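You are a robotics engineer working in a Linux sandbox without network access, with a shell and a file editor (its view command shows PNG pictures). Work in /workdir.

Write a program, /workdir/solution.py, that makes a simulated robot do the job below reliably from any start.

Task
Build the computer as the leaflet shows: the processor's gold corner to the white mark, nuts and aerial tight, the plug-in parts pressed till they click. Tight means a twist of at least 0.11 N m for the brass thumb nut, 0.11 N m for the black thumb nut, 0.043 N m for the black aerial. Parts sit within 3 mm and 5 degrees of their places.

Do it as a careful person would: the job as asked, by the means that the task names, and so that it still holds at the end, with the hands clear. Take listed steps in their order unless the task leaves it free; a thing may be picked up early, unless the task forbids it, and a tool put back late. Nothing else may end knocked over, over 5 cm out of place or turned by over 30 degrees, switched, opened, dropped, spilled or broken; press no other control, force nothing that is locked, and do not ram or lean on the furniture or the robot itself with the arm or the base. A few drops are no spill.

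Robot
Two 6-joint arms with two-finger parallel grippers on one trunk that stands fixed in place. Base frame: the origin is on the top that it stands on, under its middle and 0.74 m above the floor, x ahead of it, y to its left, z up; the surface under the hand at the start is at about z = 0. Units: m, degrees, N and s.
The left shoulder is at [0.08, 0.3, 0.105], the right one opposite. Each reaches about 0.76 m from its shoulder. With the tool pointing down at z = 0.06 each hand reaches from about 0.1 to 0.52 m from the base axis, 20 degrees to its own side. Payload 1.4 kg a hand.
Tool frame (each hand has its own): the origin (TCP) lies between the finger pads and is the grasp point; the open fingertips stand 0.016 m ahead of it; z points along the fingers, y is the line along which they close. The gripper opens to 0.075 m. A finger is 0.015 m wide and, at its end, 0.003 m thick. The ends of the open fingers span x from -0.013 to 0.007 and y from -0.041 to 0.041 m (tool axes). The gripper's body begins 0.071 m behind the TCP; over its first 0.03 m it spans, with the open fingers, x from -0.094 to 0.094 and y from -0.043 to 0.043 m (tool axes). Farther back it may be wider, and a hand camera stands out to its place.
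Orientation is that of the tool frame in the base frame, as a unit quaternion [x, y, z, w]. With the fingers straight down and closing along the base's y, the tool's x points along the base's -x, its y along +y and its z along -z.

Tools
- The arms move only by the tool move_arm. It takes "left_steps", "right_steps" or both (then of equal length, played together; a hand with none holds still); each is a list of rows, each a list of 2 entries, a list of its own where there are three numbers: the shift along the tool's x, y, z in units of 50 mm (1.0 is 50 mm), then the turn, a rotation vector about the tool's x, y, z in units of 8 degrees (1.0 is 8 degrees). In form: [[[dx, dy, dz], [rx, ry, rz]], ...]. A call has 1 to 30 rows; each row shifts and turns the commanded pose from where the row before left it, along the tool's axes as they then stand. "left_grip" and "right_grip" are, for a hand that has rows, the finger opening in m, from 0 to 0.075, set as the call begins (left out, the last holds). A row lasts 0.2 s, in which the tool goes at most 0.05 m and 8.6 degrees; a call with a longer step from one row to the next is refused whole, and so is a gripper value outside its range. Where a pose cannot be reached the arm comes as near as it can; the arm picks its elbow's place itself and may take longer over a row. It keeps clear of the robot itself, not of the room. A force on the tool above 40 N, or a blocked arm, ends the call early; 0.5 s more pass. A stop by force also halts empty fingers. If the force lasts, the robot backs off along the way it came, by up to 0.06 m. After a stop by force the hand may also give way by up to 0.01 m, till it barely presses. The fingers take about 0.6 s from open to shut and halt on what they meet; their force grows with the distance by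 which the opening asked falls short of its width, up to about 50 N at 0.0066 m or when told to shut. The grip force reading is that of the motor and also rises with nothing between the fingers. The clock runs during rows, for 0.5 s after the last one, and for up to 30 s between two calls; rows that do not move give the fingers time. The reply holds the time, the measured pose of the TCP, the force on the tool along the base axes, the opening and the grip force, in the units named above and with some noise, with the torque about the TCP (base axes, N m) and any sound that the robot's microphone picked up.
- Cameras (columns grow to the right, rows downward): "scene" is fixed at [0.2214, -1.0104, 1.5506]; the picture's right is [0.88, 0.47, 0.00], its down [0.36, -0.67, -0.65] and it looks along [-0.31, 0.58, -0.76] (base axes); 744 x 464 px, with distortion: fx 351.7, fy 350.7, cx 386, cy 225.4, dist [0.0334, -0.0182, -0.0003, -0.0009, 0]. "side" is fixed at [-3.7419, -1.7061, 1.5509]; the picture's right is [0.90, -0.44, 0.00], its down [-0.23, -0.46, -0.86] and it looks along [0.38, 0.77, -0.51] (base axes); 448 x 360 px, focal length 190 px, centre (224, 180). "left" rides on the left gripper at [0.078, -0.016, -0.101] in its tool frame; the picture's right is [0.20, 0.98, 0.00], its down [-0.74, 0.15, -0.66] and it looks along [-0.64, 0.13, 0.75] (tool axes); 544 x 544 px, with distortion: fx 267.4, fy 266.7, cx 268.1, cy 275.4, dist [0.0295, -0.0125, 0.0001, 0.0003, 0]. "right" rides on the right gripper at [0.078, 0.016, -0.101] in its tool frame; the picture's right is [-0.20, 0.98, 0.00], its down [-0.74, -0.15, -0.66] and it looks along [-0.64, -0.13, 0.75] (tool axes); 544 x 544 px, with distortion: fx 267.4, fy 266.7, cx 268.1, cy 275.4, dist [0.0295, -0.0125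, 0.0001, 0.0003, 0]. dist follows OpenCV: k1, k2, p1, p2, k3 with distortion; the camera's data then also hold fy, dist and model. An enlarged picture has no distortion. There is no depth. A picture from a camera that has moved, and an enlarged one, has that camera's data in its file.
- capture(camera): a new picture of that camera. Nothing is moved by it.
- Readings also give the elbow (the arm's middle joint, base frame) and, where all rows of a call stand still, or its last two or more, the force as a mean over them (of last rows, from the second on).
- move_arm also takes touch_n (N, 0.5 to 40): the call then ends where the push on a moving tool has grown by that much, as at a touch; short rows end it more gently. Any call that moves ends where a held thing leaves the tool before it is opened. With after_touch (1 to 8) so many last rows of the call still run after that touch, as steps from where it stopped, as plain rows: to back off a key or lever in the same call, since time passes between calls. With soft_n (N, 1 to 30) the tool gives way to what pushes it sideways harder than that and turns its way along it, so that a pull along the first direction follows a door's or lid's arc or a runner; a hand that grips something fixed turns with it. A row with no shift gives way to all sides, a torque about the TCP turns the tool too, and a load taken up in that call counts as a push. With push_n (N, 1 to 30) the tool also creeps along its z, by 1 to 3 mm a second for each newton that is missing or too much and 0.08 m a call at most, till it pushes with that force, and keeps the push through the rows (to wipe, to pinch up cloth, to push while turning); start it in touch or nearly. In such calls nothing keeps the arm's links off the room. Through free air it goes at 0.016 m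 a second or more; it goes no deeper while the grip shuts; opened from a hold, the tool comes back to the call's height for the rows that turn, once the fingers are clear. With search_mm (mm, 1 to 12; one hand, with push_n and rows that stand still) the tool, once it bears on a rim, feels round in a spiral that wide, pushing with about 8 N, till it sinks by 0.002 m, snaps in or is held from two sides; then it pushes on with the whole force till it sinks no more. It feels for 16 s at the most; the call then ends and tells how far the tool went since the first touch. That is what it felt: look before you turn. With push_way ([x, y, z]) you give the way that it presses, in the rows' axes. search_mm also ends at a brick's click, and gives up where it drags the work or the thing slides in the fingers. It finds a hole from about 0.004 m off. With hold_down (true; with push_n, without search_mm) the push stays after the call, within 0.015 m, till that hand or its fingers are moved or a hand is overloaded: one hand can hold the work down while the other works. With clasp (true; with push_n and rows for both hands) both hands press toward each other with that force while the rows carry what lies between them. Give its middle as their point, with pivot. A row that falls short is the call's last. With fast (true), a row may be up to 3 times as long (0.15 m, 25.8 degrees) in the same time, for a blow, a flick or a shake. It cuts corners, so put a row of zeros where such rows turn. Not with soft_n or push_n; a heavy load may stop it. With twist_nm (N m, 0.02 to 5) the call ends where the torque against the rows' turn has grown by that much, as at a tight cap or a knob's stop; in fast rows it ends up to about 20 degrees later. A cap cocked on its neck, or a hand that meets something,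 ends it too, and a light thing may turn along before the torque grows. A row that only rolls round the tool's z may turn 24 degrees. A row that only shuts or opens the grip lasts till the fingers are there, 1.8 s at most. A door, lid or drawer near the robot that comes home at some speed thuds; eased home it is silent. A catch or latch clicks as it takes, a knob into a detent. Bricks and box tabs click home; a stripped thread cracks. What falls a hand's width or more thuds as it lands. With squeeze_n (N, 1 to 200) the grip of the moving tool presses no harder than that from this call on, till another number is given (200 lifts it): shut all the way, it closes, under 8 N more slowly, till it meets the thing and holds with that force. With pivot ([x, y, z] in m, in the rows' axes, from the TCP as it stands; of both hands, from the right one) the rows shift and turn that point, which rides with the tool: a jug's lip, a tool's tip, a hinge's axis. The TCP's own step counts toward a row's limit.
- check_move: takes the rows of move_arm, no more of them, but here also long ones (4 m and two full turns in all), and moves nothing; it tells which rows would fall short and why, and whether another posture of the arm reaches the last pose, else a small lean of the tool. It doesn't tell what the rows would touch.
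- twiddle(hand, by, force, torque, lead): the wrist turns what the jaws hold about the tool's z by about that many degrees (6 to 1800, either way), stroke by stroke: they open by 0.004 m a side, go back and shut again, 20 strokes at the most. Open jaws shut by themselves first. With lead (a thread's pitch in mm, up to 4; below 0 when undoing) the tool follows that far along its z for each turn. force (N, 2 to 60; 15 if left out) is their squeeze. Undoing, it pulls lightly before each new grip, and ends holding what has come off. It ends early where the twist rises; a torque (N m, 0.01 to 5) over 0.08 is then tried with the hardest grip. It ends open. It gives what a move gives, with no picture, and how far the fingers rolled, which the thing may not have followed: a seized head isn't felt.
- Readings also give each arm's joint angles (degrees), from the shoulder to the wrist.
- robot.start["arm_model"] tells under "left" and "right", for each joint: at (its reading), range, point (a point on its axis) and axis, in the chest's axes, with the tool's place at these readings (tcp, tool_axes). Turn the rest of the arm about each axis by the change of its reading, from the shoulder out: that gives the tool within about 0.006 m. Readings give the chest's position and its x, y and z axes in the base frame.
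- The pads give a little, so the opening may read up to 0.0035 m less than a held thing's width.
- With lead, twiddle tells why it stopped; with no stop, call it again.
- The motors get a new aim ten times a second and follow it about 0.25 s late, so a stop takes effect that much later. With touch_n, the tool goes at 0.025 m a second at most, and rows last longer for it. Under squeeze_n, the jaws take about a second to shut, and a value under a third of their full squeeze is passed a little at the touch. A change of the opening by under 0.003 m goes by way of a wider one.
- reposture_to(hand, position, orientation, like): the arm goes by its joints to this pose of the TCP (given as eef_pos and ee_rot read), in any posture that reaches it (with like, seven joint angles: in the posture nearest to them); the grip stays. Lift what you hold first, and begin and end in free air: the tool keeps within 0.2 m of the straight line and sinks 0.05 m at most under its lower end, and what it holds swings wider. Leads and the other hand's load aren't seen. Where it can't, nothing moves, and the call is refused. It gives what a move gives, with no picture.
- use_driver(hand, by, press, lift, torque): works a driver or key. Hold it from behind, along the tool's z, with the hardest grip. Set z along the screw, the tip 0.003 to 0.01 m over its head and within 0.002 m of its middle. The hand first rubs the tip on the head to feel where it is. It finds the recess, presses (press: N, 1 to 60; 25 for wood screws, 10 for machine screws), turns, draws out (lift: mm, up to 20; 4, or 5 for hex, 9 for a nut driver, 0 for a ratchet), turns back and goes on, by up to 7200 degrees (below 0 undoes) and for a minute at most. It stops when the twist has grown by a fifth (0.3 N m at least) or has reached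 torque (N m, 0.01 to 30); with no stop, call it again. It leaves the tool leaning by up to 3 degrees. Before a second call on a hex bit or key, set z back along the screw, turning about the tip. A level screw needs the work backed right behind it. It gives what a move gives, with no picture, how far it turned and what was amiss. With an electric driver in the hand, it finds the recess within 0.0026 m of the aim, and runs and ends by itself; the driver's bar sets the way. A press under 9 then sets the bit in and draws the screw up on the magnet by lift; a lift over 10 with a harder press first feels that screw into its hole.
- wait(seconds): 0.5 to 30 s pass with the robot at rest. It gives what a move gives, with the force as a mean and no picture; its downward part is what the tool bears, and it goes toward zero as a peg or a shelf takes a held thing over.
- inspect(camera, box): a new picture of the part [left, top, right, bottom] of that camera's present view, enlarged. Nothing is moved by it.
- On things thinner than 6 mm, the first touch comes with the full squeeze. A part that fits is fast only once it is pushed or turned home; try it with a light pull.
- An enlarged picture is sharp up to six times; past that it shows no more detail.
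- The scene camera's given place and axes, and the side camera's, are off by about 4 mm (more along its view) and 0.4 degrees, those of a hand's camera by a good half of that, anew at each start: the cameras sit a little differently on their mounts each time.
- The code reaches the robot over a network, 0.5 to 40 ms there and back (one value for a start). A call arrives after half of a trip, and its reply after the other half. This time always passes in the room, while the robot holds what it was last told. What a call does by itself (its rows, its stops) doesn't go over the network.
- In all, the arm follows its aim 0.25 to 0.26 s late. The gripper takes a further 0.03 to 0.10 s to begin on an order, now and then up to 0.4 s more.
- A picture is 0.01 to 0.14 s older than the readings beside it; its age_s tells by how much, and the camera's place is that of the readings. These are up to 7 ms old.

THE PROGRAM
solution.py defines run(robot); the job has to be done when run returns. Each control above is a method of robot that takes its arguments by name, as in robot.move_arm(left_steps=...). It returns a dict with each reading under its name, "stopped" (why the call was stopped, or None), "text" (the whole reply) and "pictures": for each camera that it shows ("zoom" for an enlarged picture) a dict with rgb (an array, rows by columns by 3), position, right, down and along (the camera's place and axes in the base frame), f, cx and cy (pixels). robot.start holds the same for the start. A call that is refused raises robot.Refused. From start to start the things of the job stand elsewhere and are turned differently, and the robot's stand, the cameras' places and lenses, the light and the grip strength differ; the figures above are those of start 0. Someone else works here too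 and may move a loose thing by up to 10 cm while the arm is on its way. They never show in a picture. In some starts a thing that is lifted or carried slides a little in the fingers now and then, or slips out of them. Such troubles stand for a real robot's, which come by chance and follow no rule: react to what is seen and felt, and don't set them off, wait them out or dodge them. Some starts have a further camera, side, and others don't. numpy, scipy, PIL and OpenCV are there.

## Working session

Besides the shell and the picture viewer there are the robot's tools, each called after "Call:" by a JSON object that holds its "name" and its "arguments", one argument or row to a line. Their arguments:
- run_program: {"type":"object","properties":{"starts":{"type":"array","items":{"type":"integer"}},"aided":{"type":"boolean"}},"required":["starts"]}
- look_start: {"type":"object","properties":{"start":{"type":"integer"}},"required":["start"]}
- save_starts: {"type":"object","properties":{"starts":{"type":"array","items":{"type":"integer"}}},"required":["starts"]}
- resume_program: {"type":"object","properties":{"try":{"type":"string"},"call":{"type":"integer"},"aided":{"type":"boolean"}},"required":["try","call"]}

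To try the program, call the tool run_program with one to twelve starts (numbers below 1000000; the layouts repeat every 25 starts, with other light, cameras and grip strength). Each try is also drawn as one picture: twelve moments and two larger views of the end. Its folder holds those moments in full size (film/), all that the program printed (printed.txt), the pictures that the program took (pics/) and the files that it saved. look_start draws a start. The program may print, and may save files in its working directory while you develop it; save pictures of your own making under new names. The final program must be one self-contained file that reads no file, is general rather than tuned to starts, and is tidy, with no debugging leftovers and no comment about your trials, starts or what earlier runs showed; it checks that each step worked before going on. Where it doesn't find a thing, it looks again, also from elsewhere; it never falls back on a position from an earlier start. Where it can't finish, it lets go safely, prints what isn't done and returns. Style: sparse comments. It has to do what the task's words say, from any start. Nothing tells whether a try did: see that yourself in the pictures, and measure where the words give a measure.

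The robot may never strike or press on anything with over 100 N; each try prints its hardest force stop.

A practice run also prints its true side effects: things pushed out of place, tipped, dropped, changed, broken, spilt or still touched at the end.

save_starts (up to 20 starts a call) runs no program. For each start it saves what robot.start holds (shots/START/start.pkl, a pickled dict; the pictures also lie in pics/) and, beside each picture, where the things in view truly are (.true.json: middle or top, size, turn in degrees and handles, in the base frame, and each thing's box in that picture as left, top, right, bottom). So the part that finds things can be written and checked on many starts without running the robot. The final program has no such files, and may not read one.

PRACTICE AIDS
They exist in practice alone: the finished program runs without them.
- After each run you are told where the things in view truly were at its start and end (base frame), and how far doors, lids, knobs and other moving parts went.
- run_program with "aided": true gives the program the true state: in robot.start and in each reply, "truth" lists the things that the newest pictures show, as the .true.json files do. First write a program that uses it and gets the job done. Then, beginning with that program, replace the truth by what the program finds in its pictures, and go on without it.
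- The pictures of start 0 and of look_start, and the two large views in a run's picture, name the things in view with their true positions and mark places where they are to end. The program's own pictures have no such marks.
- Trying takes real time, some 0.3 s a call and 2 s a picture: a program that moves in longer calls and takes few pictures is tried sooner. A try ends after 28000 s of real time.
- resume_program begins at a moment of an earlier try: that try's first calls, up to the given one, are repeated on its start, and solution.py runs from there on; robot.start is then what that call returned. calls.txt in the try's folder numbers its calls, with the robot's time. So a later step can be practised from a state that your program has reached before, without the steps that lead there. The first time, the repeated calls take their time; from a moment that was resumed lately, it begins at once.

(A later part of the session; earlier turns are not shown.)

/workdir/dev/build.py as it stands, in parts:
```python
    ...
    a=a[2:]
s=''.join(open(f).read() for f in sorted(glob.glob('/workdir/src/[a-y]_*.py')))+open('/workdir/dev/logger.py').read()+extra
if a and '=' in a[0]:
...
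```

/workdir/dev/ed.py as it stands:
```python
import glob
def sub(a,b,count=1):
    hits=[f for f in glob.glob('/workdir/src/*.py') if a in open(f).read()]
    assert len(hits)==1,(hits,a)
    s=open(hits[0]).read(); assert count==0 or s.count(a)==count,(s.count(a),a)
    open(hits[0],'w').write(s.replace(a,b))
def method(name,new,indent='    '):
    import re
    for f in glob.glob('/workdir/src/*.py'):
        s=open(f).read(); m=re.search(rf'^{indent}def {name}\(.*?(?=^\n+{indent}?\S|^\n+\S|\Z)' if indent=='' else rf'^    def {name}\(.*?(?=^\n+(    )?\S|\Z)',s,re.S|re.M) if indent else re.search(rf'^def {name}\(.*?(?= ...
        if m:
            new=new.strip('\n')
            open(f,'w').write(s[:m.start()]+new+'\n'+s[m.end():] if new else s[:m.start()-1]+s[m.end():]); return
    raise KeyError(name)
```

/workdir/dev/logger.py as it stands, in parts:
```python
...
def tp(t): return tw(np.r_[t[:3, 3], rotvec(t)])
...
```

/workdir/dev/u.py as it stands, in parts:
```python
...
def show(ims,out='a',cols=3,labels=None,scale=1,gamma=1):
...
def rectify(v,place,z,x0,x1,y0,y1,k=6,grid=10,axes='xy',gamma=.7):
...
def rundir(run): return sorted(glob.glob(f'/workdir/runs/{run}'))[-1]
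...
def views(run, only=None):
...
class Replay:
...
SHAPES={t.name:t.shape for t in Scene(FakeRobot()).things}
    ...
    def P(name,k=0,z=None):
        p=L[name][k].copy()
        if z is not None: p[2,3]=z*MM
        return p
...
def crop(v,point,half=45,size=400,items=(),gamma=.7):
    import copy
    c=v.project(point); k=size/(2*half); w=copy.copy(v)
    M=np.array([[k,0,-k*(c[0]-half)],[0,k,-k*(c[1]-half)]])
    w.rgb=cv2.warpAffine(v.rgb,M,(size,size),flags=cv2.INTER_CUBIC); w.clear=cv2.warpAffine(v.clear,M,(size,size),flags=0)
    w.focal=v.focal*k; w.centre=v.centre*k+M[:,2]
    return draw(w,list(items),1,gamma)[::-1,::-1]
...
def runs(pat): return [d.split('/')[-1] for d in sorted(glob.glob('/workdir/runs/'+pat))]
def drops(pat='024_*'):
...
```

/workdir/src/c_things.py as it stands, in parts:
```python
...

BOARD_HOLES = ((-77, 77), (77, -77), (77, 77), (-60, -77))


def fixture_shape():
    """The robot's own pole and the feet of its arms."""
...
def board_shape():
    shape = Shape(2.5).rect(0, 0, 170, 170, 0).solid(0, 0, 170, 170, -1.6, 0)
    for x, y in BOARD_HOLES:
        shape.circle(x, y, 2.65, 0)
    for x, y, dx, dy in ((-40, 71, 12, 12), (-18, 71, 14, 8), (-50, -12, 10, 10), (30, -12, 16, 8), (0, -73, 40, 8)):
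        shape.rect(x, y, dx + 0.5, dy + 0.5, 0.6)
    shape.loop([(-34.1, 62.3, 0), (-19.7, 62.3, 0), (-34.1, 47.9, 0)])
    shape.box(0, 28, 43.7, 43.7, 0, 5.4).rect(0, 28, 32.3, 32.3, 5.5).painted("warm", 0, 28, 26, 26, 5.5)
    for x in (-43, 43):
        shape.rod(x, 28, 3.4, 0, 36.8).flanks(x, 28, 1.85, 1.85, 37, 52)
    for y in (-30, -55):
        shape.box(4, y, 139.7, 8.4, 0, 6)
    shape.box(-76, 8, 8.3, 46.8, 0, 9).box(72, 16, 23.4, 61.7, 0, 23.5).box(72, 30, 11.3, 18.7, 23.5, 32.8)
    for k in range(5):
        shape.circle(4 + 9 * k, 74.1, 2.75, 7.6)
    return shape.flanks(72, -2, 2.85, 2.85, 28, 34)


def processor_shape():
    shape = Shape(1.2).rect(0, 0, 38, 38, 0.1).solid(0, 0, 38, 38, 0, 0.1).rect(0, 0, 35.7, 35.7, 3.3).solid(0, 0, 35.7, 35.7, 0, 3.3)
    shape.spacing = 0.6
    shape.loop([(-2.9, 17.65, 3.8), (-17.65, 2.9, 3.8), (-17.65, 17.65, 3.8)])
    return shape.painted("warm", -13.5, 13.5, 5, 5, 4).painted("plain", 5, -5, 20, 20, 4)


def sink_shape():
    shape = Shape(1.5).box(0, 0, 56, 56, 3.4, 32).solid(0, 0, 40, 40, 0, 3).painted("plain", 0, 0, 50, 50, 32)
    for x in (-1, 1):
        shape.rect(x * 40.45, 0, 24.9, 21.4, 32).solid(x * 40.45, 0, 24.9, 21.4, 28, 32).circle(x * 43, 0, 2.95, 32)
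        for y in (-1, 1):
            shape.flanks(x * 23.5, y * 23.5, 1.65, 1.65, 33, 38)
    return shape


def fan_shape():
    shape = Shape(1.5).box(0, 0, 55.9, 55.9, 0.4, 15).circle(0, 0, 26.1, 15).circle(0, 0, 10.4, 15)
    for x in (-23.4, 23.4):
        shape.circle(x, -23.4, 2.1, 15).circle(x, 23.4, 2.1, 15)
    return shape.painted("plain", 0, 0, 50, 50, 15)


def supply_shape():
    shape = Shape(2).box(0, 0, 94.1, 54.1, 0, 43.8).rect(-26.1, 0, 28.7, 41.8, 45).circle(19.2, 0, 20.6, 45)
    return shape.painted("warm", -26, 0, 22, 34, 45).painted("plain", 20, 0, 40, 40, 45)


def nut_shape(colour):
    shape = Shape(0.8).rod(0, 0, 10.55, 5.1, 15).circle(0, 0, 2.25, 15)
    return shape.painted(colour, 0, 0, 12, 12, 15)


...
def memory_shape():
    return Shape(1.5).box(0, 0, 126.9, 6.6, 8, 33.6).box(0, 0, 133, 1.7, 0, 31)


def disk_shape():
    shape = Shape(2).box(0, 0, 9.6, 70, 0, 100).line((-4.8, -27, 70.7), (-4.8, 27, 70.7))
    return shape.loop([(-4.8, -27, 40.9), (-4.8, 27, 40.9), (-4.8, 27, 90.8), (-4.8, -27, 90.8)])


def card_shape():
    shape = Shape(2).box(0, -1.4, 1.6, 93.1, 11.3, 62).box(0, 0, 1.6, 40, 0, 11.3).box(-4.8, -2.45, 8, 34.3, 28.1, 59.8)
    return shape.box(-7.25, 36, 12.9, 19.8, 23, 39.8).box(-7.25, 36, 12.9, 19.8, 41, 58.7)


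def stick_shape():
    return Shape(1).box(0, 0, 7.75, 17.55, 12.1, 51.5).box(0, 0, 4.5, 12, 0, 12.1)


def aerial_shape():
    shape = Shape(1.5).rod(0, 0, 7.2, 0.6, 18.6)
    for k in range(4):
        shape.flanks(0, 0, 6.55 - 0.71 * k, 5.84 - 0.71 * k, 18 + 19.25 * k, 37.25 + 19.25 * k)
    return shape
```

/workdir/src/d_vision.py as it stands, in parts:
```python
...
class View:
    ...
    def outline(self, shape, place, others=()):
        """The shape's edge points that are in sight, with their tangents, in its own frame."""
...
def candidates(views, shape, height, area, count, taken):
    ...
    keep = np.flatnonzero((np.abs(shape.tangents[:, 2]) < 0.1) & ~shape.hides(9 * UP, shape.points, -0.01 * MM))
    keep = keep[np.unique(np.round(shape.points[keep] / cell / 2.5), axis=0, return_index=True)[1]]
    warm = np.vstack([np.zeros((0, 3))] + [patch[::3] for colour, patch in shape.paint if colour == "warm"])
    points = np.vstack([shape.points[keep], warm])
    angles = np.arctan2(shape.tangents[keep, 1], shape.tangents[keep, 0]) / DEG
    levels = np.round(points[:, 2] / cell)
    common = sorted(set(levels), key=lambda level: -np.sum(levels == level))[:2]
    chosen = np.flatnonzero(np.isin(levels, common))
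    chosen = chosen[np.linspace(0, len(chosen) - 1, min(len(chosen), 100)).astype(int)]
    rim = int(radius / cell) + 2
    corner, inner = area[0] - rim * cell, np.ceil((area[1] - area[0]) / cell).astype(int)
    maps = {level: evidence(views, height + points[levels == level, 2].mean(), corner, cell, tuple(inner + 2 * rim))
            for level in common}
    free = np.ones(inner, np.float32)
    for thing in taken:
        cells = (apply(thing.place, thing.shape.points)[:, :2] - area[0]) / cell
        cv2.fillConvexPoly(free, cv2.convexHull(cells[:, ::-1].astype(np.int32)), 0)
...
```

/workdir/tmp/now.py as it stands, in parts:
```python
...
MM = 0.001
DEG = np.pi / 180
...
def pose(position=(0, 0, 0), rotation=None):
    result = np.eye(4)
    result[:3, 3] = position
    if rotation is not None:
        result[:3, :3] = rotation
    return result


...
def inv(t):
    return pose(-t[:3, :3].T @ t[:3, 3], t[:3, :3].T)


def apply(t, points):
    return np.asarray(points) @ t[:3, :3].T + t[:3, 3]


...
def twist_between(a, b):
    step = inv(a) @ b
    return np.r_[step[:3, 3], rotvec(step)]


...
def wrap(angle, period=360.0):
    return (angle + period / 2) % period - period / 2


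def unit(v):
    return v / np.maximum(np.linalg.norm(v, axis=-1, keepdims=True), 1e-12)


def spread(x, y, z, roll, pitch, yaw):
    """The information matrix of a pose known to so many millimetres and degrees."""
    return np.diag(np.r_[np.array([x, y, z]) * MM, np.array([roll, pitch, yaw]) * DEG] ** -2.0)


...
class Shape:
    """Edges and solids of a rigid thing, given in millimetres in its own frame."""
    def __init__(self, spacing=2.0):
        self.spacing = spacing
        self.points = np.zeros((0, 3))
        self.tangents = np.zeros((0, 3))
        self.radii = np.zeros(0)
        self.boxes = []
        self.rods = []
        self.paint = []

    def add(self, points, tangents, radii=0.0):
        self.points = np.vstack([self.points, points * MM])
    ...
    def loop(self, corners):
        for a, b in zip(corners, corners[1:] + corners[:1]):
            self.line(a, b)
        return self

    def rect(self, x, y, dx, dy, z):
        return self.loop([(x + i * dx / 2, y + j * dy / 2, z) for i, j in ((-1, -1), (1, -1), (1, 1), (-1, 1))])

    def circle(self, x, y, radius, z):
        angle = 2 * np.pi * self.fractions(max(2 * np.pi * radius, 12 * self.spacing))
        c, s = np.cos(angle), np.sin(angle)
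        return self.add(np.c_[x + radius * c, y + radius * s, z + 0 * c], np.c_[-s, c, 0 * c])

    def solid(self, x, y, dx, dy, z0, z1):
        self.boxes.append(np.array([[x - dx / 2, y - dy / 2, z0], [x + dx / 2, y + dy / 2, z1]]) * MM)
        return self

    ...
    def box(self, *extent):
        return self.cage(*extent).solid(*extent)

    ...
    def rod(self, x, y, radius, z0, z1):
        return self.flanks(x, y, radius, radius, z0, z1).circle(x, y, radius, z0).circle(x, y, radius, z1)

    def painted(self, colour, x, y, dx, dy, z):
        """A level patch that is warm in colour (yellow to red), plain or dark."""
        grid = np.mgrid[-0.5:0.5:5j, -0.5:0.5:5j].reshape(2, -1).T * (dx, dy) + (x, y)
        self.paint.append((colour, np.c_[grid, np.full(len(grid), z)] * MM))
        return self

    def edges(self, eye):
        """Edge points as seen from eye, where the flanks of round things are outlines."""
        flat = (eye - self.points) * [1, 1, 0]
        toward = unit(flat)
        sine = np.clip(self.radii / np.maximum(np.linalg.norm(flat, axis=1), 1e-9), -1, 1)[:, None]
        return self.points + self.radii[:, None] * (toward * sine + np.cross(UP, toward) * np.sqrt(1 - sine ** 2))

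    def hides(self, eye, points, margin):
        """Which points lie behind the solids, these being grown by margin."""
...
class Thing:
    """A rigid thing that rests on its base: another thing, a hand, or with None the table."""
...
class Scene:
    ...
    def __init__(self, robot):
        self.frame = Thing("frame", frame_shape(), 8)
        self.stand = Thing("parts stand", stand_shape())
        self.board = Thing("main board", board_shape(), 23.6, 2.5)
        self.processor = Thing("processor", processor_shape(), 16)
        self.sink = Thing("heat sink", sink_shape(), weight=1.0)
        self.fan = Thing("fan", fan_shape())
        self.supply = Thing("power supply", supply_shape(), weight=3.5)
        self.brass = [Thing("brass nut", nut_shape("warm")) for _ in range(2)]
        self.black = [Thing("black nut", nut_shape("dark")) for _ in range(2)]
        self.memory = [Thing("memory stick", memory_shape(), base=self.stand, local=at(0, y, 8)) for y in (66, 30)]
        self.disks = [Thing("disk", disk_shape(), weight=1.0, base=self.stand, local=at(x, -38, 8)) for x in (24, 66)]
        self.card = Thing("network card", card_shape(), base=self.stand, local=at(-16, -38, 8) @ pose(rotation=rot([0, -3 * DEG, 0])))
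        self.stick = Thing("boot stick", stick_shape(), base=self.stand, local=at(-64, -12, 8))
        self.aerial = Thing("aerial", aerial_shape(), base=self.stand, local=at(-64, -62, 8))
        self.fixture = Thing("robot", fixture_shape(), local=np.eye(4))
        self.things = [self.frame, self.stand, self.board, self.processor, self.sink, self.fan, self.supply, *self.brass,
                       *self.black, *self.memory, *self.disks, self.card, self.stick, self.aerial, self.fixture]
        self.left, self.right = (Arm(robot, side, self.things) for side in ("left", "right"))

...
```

```bash
cd /workdir && cat > /tmp/e.py <<'E'
import sys; sys.path.insert(0,'/workdir/dev')
from ed import *
sub('''        self.paint = []
''','''        self.paint = []
        self.tint = self.body = None
''')
sub('''    def edges(self, eye):''','''    def tinted(self, tint):
        """Gives what there is of the shape so far a range of hue, saturation and brightness."""
        self.tint, self.body = tint, self.centre + 0.7 * (evenly(self.points, 8) - self.centre)
        return self

    @property
    def centre(self):
        return (self.points.min(0) + self.points.max(0)) / 2

    @property
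    def radius(self):
        return np.linalg.norm(self.points - self.centre, axis=1).max()

    def edges(self, eye):''')
sub('''def spread(''','''def evenly(items, count):
    return items[((np.arange(count) + 0.5) * len(items) / count).astype(int)]


def spread(''')
sub('''BOARD_HOLES = ((-77, 77), (77, -77), (77, 77), (-60, -77))
''','''BOARD_HOLES = ((-77, 77), (77, -77), (77, 77), (-60, -77))
RED, ORANGE, GOLD = ((-12, 0.55, 0), (13, 1, 9)), ((12, 0.6, 0), (29, 1, 9)), ((36, 0.5, 0), (75, 1, 9))
GREEN, GREY, BLACK = ((95, 0.3, 0), (165, 1, 9)), ((-30, 0, 0), (330, 0.14, 9)), ((-30, 0, 0), (330, 0.45, 0.55))
''')
sub("rect(0, 0, 170, 170, 0).solid(0, 0, 170, 170, -1.6, 0)","rect(0, 0, 170, 170, 0).solid(0, 0, 170, 170, -1.6, 0).tinted(GREEN)")
sub('''    shape.loop([(-2.9''','''    shape.tinted(GREY).loop([(-2.9''')
sub('''.solid(0, 0, 40, 40, 0, 3).painted''','''.solid(0, 0, 40, 40, 0, 3).tinted(GREY).painted''')
sub('''return shape.painted("plain", 0, 0, 50, 50, 15)''','''return shape.tinted(GREY).painted("plain", 0, 0, 50, 50, 15)''')
sub('''54.1, 0, 43.8).rect''','''54.1, 0, 43.8).tinted(BLACK).rect''')
sub('''def nut_shape(colour):
    shape = Shape(0.8).rod(0, 0, 10.55, 5.1, 15).circle(0, 0, 2.25, 15)
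    return shape.painted(colour, 0, 0, 12, 12, 15)''','''def nut_shape(tint):
    shape = Shape(0.8).rod(0, 0, 10.55, 5.1, 15).tinted(tint).circle(0, 0, 2.25, 15).rod(0, 0, 5.6, 0, 5.1).circle(0, 0, 2.4, 0)
    return shape.painted("warm" if tint is GOLD else "dark", 0, 0, 12, 12, 15)''')
sub('nut_shape("warm")','nut_shape(GOLD)'); sub('nut_shape("dark")','nut_shape(BLACK)')
sub("6.6, 8, 33.6).box","6.6, 8, 33.6).tinted(RED).box")
sub("70, 0, 100).line","70, 0, 100).tinted(GREY).line")
sub("11.3, 62).box(0, 0, 1.6, 40, 0, 11.3).box(-4.8, -2.45, 8, 34.3, 28.1, 59.8)\n    return shape.","11.3, 62).tinted(GREEN).box(0, 0, 1.6, 40, 0, 11.3)\n    return shape.box(-4.8, -2.45, 8, 34.3, 28.1, 59.8).")
sub("12.1, 51.5).box","12.1, 51.5).tinted(ORANGE).box")
sub('''37.25 + 19.25 * k)
    return shape''','''37.25 + 19.25 * k)
    return shape.circle(0, 0, 3, 99).tinted(BLACK)''')
sub("chosen = chosen[np.linspace(0, len(chosen) - 1, min(len(chosen), 100)).astype(int)]","chosen = evenly(chosen, min(len(chosen), 100))")
E
python /tmp/e.py; cat > src/d_vision2.py <<'E'


def clues(view, tint, known):
    """Each pixel's distance from edges in eight directions that no known thing accounts for, then from the tint."""
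    dx, dy = (cv2.Sobel(view.image, -1, *order, scale=0.25) for order in ((1, 0), (0, 1)))
    xx, yy, xy = (dx * dx).sum(2), (dy * dy).sum(2), (dx * dy).sum(2)
    strength, angle = 100 * np.sqrt(xx + yy) / (6 + 0.05 * view.image.mean(2)), np.arctan2(2 * xy, xx - yy) / 2
    edges = view.clear & cv2.Canny(np.int16(strength * np.cos(angle)), np.int16(strength * np.sin(angle)), 80, 130, L2gradient=True)
    layers = [edges & (np.abs(wrap(angle / DEG - 22.5 * k, 180)) < 20) for k in range(8)]
    explained = np.zeros((8, *edges.shape), np.uint8)
    for thing in known:
        pixels, normals = view.normals(thing.place, *view.outline(thing.shape, thing.place))
        explained[np.int32(np.arctan2(*normals.T[::-1]) * 8 / np.pi + 8.5) % 8, *np.int32(pixels).T[::-1]] = 1
    layers = [layer > cv2.dilate(mask, np.ones((5, 5))) for layer, mask in zip(layers, explained)]
    colours = cv2.cvtColor(view.image / np.median(view.image.max(2)[view.clear > 0]), cv2.COLOR_RGB2HSV)
    colours[..., 0] = (colours[..., 0] + 30) % 360 - 30
    layers.append(cv2.medianBlur(view.clear & cv2.inRange(colours, *tint), 5) > 0)
    return np.array([cv2.distanceTransform(np.uint8(~layer), cv2.DIST_L2, 3) for layer in layers])


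class Hunt:
    """The search for a thing that may lie in any way, in several views at once."""

    def __init__(self, views, shape, known):
        self.views, self.shape, self.random = views, shape, np.random.default_rng(0)
        self.clues = [clues(view, shape.tint, known) for view in views]
        self.sides = unit(self.random.normal(size=(200, 3))).astype(np.float32)
        points, tangents = [], []
        for eye in shape.centre + 0.25 * self.sides:
            edges = shape.edges(eye)
            keep = evenly(np.flatnonzero(~shape.hides(eye, edges, -0.04 * MM)), 48)
            points.append(np.vstack([edges[keep], shape.body]) - shape.centre)
            tangents.append(np.vstack([shape.tangents[keep], 0 * shape.body]))
        self.points, self.tangents = (np.float32(part).transpose(0, 2, 1) for part in (points, tangents))

    def nearness(self, index, local, layers, tolerance):
        view, maps = self.views[index], self.clues[index]
        scale = np.float32(view.focal[0]) / np.maximum(local[:, 2], np.float32(0.02))
        x, y = (np.int32(local[:, k] * scale + np.float32(view.centre[k] + 0.5)).clip(0, len(view.clear) - 1) for k in (0, 1))
        return np.maximum(1 - maps[layers, y, x] / (scale * np.float32(tolerance) + 1), 0)

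    def score(self, turns, centres, tolerance, stride=1):
        total = 0
        for index, view in enumerate(self.views):
            into, middle = np.float32(view.camera[:3, :3].T @ turns), np.float32(apply(inv(view.camera), centres))
            side = (np.einsum("pi,pij->pj", middle, into) @ self.sides.T).argmin(1)
            local, along = into @ self.points[..., ::stride][side] + middle[..., None], into @ self.tangents[..., ::stride][side]
            dx, dy = (along[:, k] * local[:, 2] - along[:, 2] * local[:, k] for k in (0, 1))
            layers = np.int32(np.arctan2(dx, -dy) * np.float32(8 / np.pi) + np.float32(8.5)) & 7
            layers[:, 48 // stride:] = 8
            near = self.nearness(index, local, layers, tolerance)
            total += near[:, :48 // stride].mean(1) * (1 + near[:, 48 // stride:].mean(1))
        return total / len(self.views) / 2

    def guesses(self, point, count):
        """Random poses round a point, at places that have the right colour."""
        radius = self.shape.radius
        centres = self.random.uniform((-0.2, -0.2, 0), (0.2, 0.2, 1), (10 * count, 3))
        centres = np.c_[centres[:, :2] + point[:2], centres[:, 2] ** 2 * (0.07 + radius / 2)]
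        colour = sum(self.nearness(index, apply(inv(view.camera), centres), 8, radius / 2) for index, view in enumerate(self.views))
        weights = colour ** 5 + 1e-9
        centres = self.random.choice(centres, count, p=weights / weights.sum())
        turns = Rotation.random(count, self.random).as_matrix()
        lowest = (turns[:, 2] @ (evenly(self.shape.points, 40) - self.shape.centre).T).min(1) + centres[:, 2]
        return turns[lowest > -radius / 5], centres[lowest > -radius / 5]

    def poses(self, point, count):
        """The poses round a point that agree best with the views, climbing from many guesses."""
        radius, found = self.shape.radius, []
        for _ in range(30):
            turns, centres = self.guesses(point, 20000)
            best = np.argsort(-self.score(turns, centres, radius / 5, 2))[:80]
            found.append((turns[best], centres[best]))
        turns, centres = map(np.concatenate, zip(*found))
        for share, kept in zip(np.geomspace(0.2, 0.03, 10), np.geomspace(1500, 100, 10).astype(int)):
            tolerance = share * radius + 0.7 * MM
            scores = self.score(turns, centres, tolerance)
            for _ in range(30):
                steps = self.random.normal(size=(len(turns), 6)) * self.random.random((len(turns), 6)) ** 2 * share
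                tried = Rotation.from_rotvec(2 * steps[:, 3:]).as_matrix() @ turns, centres + steps[:, :3] * radius
                score = self.score(*tried, tolerance)
                better = score > scores
                turns[better], centres[better], scores[better] = tried[0][better], tried[1][better], score[better]
            best = np.argsort(-scores)[:kept]
            turns, centres = turns[best], centres[best]
        self.top = np.sort(scores)[-1]
        places = []
        for place in map(pose, centres, turns):
            if len(places) < count and all(np.linalg.norm(twist_between(place, other) / np.repeat([radius, 1], 3)) > 0.25 for other in places):
                places.append(place)
        return [place @ pose(-self.shape.centre) for place in places]
E
cat > dev/t_hunt.py <<'E'
from u import *
import sys,time
D=drops(); k,n=map(int,sys.argv[1:3]); out=[]
for i,d in list(enumerate(D))[k::n]:
    vs=views(d['run'],d['calls']); S=SHAPES[d['name']]
    known=[Thing(n,SHAPES[n],local=p) for n,p,h in vs[0].things if p is not None and n in SHAPES and n!='robot']
    t=time.time(); H=Hunt(vs,S,known); P=H.poses(d['p'],8); t=time.time()-t
    e=[np.linalg.norm(apply(p,S.centre)-d['centre'])*1000 for p in P]
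    sc=H.score(np.array([p[:3,:3] for p in P]),np.array([apply(p,S.centre) for p in P]),.03*S.radius+.0007)
    print(i,d['run'][9:],d['name'],d['tilt'],'|',np.round(e[:4]),np.round([np.arccos(p[2,2].clip(-1,1))/DEG for p in P[:4]]),sc[:4].round(2),round(t),flush=True)
    out.append((i,P))
    pickle.dump(out,open(f'/workdir/tmp/hunt{k}.pkl','wb'))
E
cd dev; python --version; export OMP_NUM_THREADS=1 OPENBLAS_NUM_THREADS=1; (timeout 550 python t_hunt.py 0 2 > ../tmp/h0.txt 2>&1 & timeout 550 python t_hunt.py 1 2 > ../tmp/h1.txt 2>&1; wait); sort -n ../tmp/h0.txt ../tmp/h1.txt
```

```text
Python 3.13.15
0 1 memory stick 90 | [1. 2.] [92. 88.] [0.8  0.79] 8
1 1 disk 66 | [  2.   1. 245. 215.] [ 66.  68.  94. 133.] [0.63 0.61 0.61 0.6 ] 9
2 1 aerial 0 | [1. 1. 2. 2.] [1. 1. 1. 0.] [0.58 0.57 0.56 0.56] 9
3 1 brass nut 90 | [1. 2. 2. 2.] [90. 92. 92. 90.] [0.55 0.54 0.54 0.54] 7
4 1 black nut 180 | [4. 4. 3. 3.] [1. 2. 2. 1.] [0.7  0.69 0.69 0.69] 8
5 1 fan 0 | [3. 3. 3. 3.] [180. 179. 179.   1.] [0.84 0.83 0.83 0.82] 6
6 1 heat sink 0 | [2. 3.] [2. 1.] [0.72 0.72] 6
7 10 disk 90 | [145. 146. 144. 146.] [85. 93. 88. 98.] [0.73 0.72 0.71 0.68] 7
8 10 network card 125 | [20.  2. 22. 26.] [119. 118. 120. 117.] [0.35 0.31 0.3  0.29] 8
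9 10 aerial 92 | [3. 3. 3. 2.] [91. 91. 91. 91.] [0.62 0.62 0.61 0.61] 8
10 10 brass nut 0 | [3. 3. 3. 3.] [2. 6. 3. 4.] [0.71 0.71 0.71 0.71] 6
11 10 black nut 0 | [1. 1. 1. 1.] [1. 2. 2. 1.] [0.77 0.77 0.76 0.75] 7
12 10 fan 0 | [2. 3. 2. 3.] [179. 179. 178.   1.] [0.81 0.8  0.8  0.8 ] 6
13 12 disk 0 | [  1.   1. 202. 194.] [180.   1.  82.  52.] [0.68 0.63 0.63 0.62] 7
14 12 network card 128 | [ 2. 10.] [128.  52.] [0.6  0.51] 7
15 12 aerial 92 | [2. 2. 2. 2.] [91. 91. 92. 92.] [0.8  0.78 0.78 0.78] 7
16 12 black nut 180 | [4. 5. 4. 4.] [5. 4. 2. 3.] [0.53 0.53 0.52 0.52] 9
17 12 heat sink 0 | [3. 4.] [2. 2.] [0.67 0.66] 7
18 12 processor 0 | [5. 5. 7. 4.] [169. 167. 170.   1.] [0.69 0.69 0.69 0.69] 7
19 14 memory stick 89 | [1. 1.] [88. 88.] [0.82 0.82] 7
20 14 disk 38 | [ 2.  2.  1. 12.] [141.  38.  38. 135.] [0.53 0.5  0.44 0.44] 7
21 14 aerial 97 | [1. 1. 1. 1.] [97. 97. 97. 97.] [0.57 0.57 0.57 0.56] 6
22 14 brass nut 90 | [205. 206. 205. 206.] [10.  8. 11. 14.] [0.27 0.26 0.25 0.24] 7
23 14 fan 0 | [3. 3. 3. 3.] [179.   1. 179. 180.] [0.85 0.83 0.82 0.82] 7
24 14 processor 0 | [4. 5. 2. 4.] [179. 176.   2. 177.] [0.82 0.82 0.82 0.81] 7
25 16 disk 29 | [  3.   2. 236. 208.] [151.  29. 101.  66.] [0.54 0.52 0.52 0.51] 7
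26 16 boot stick 90 | [3. 1.] [90. 90.] [0.63 0.63] 7
27 16 aerial 36 | [2. 1. 1. 2.] [36. 35. 36. 35.] [0.72 0.72 0.72 0.71] 7
28 16 brass nut 0 | [1. 1. 1. 1.] [2. 4. 5. 5.] [0.74 0.73 0.73 0.73] 7
29 16 black nut 23 | [1. 1. 1. 2.] [19. 21. 19. 25.] [0.53 0.52 0.52 0.51] 10
30 16 fan 177 | [2. 1. 1. 3.] [176. 176. 176. 176.] [0.79 0.79 0.78 0.78] 7
31 16 heat sink 27 | [0. 1. 5. 6.] [ 26.  26. 157. 153.] [0.72 0.71 0.66 0.66] 6
32 18 network card 91 | [2.] [91.] [0.76] 9
33 18 boot stick 110 | [1. 1.] [105. 105.] [0.56 0.54] 7
34 18 memory stick 0 | [9. 6. 9. 9.] [169.   7. 167.   9.] [0.52 0.51 0.51 0.5 ] 8
35 18 brass nut 90 | [2. 2. 3. 2.] [91. 93. 92. 92.] [0.47 0.47 0.46 0.46] 8
36 18 black nut 0 | [1. 1. 1. 1.] [3. 3. 1. 4.] [0.73 0.73 0.73 0.72] 8
37 18 processor 0 | [7. 7. 7. 7.] [169. 168. 169. 170.] [0.81 0.81 0.81 0.8 ] 7
38 18 heat sink 0 | [ 4.  4. 10.  8.] [  2.   2. 178. 170.] [0.69 0.68 0.61 0.59] 9
39 21 network card 90 | [2.] [92.] [0.66] 6
40 21 boot stick 90 | [ 3.  2. 15.  7.] [91. 90. 78. 82.] [0.5  0.5  0.47 0.46] 11
41 21 brass nut 0 | [3. 3. 3. 3.] [ 6.  7. 12.  4.] [0.7  0.69 0.68 0.68] 10
42 21 black nut 0 | [2. 2. 1. 2.] [2. 7. 5. 2.] [0.72 0.72 0.72 0.72] 8
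43 21 processor 0 | [10. 10. 10. 10.] [174. 175.   4. 175.] [0.81 0.81 0.81 0.8 ] 9
44 21 fan 180 | [8. 8. 8. 7.] [179. 177. 178. 179.] [0.78 0.77 0.77 0.77] 11
45 4 memory stick 103 | [3. 1.] [107. 103.] [0.79 0.79] 7
46 4 disk 90 | [258. 284. 312. 272.] [ 50. 117.  83.  95.] [0.5  0.49 0.49 0.48] 10
47 4 aerial 99 | [47. 59. 46. 38.] [ 21.  24.  25. 159.] [0.43 0.42 0.42 0.41] 9
48 4 brass nut 17 | [1. 2. 2. 1.] [18. 17. 18. 14.] [0.6 0.6 0.6 0.6] 7
49 4 black nut 0 | [2. 2. 2. 1.] [3. 3. 5. 1.] [0.76 0.76 0.75 0.75] 8
50 4 fan 12 | [1. 1. 2. 1.] [169. 169.  11. 169.] [0.73 0.73 0.73 0.73] 6
51 4 heat sink 0 | [2. 2. 6. 6.] [  2.   2. 177. 177.] [0.7  0.69 0.62 0.59] 7
52 5 disk 116 | [  4. 239. 262. 254.] [119. 133. 123.  87.] [0.47 0.43 0.42 0.41] 7
53 5 boot stick 90 | [4. 5. 6.] [87. 89. 84.] [0.49 0.49 0.47] 10
54 5 aerial 0 | [0. 2. 1. 0.] [0. 1. 1. 0.] [0.73 0.72 0.72 0.72] 10
55 5 memory stick 90 | [1. 2.] [89. 91.] [0.81 0.81] 7
56 5 brass nut 0 | [3. 2. 3. 2.] [3. 5. 2. 1.] [0.8  0.8  0.79 0.79] 7
57 5 black nut 53 | [  6. 219. 109. 222.] [ 13. 138.  86. 138.] [0.29 0.29 0.28 0.27] 9
58 5 heat sink 0 | [2. 3.] [1. 3.] [0.67 0.66] 7
59 5 processor 180 | [214. 219. 212.  95.] [161. 162. 160. 100.] [0.57 0.56 0.54 0.54] 8
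60 8 disk 19 | [  1. 190.   2. 157.] [ 19. 107. 160.  71.] [0.65 0.63 0.62 0.62] 8
61 8 network card 87 | [219. 185. 214. 194.] [159. 144. 163. 145.] [0.39 0.39 0.39 0.38] 8
62 8 aerial 0 | [1. 2. 1. 2.] [0. 1. 0. 1.] [0.85 0.84 0.84 0.83] 9
63 8 black nut 90 | [  5. 141. 141. 138.] [39. 48. 53. 49.] [0.31 0.29 0.29 0.29] 8
64 8 processor 0 | [5. 4. 5. 3.] [177. 177. 179. 173.] [0.79 0.78 0.78 0.77] 7
65 8 fan 7 | [3. 3. 3. 3.] [  6.   6.   6. 176.] [0.75 0.73 0.73 0.72] 7
```

```bash
cd /workdir && ./py <<'E'
import re,collections
S=collections.defaultdict(list)
for r in runs('022_*'):
    step=None; n=None
    for l in open(rundir(r)+'/log.txt'):
        if '=====' in l: step=l.split('===== ')[1].rsplit(' ',1)[0]; n=None
        if '] held' in l: n=0
        elif n is not None and '  press' in l:
            f=float(l.split()[2])
            if f in (4,0): S[step].append(str(n)); n=None
            else: n+=1
        elif n is not None and 'MISSED' in l: S[step].append('M'); n=None
        elif n is not None and 'stroke' in l: S[step].append(str(n-1)); n=None
for k,v in S.items(): print(k.ljust(20),' '.join(v))
d=drops()[59]; vs=views(d['run'],d['calls'])
P=[p for n,p,h in vs[0].things if n=='support']
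print([tp(p) for p in P], {t['name']:(t['size'],t['centre'],t['yaw']) for v in vs for t in v.truth if 'rest' in t['name'] or 'block' in t['name'] or 'foam' in t['name']})
show([rectify(vs[0],P[0],6,-110,110,-110,110,3,20),rectify(vs[0],P[0],22,-110,110,-110,110,3,20),crop(views(drops()[16]['run'],drops()[16]['calls'])[1],drops()[16]['centre'],30,660)])
E
```

```text
main board           2 1 0 0 1 1 M M M 4 1 1 0 2 1
brass nut A          0 M 18 0 0 0 0 M M M 1 M M M 8 1 8 0
brass nut B          0 1 1 18 0 M M M 4 2 1 1 8
processor            23 0 0 1 0 23 23 1 23 23 0
heat sink            0 1 0 0 0 1 0 7 1 1
far black nut        1 2 7 1 0 19 0 0 2 0
near black nut       13 2 1 0 M M M 1 1 2 1 8
power supply         0 0 0 0 1 2 0 0 0 0
fan                  1 19 23 14 1 1 1 17 8
first memory stick   2 1 0 1 0 2 2 1 1
second memory stick  1 1 1 3 5 2 1 M M 23 23 13 0 1 1
first disk           1 0 0 0 1 0 1 3 1
second disk          1 1 1 0 0 0 0 0 0
network card         1 0 M 23 23 0 1 20 22 3 11
boot stick           8 11 11 1 11 11 11 4
aerial               0 0 4 0 0 0 3 0
[array([434.76, 281.59,   0.24,   0.14,  -0.37,   2.44]), array([299.61, 460.47,  -1.26,  -0.05,   0.03,  90.3 ])] {'board rest': ([0.14, 0.14, 0.022], [0.437, 0.279, 0.011], -88.0), 'pink block': ([0.056, 0.056, 0.016], [0.305, 0.458, 0.008], -90.0)}
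```

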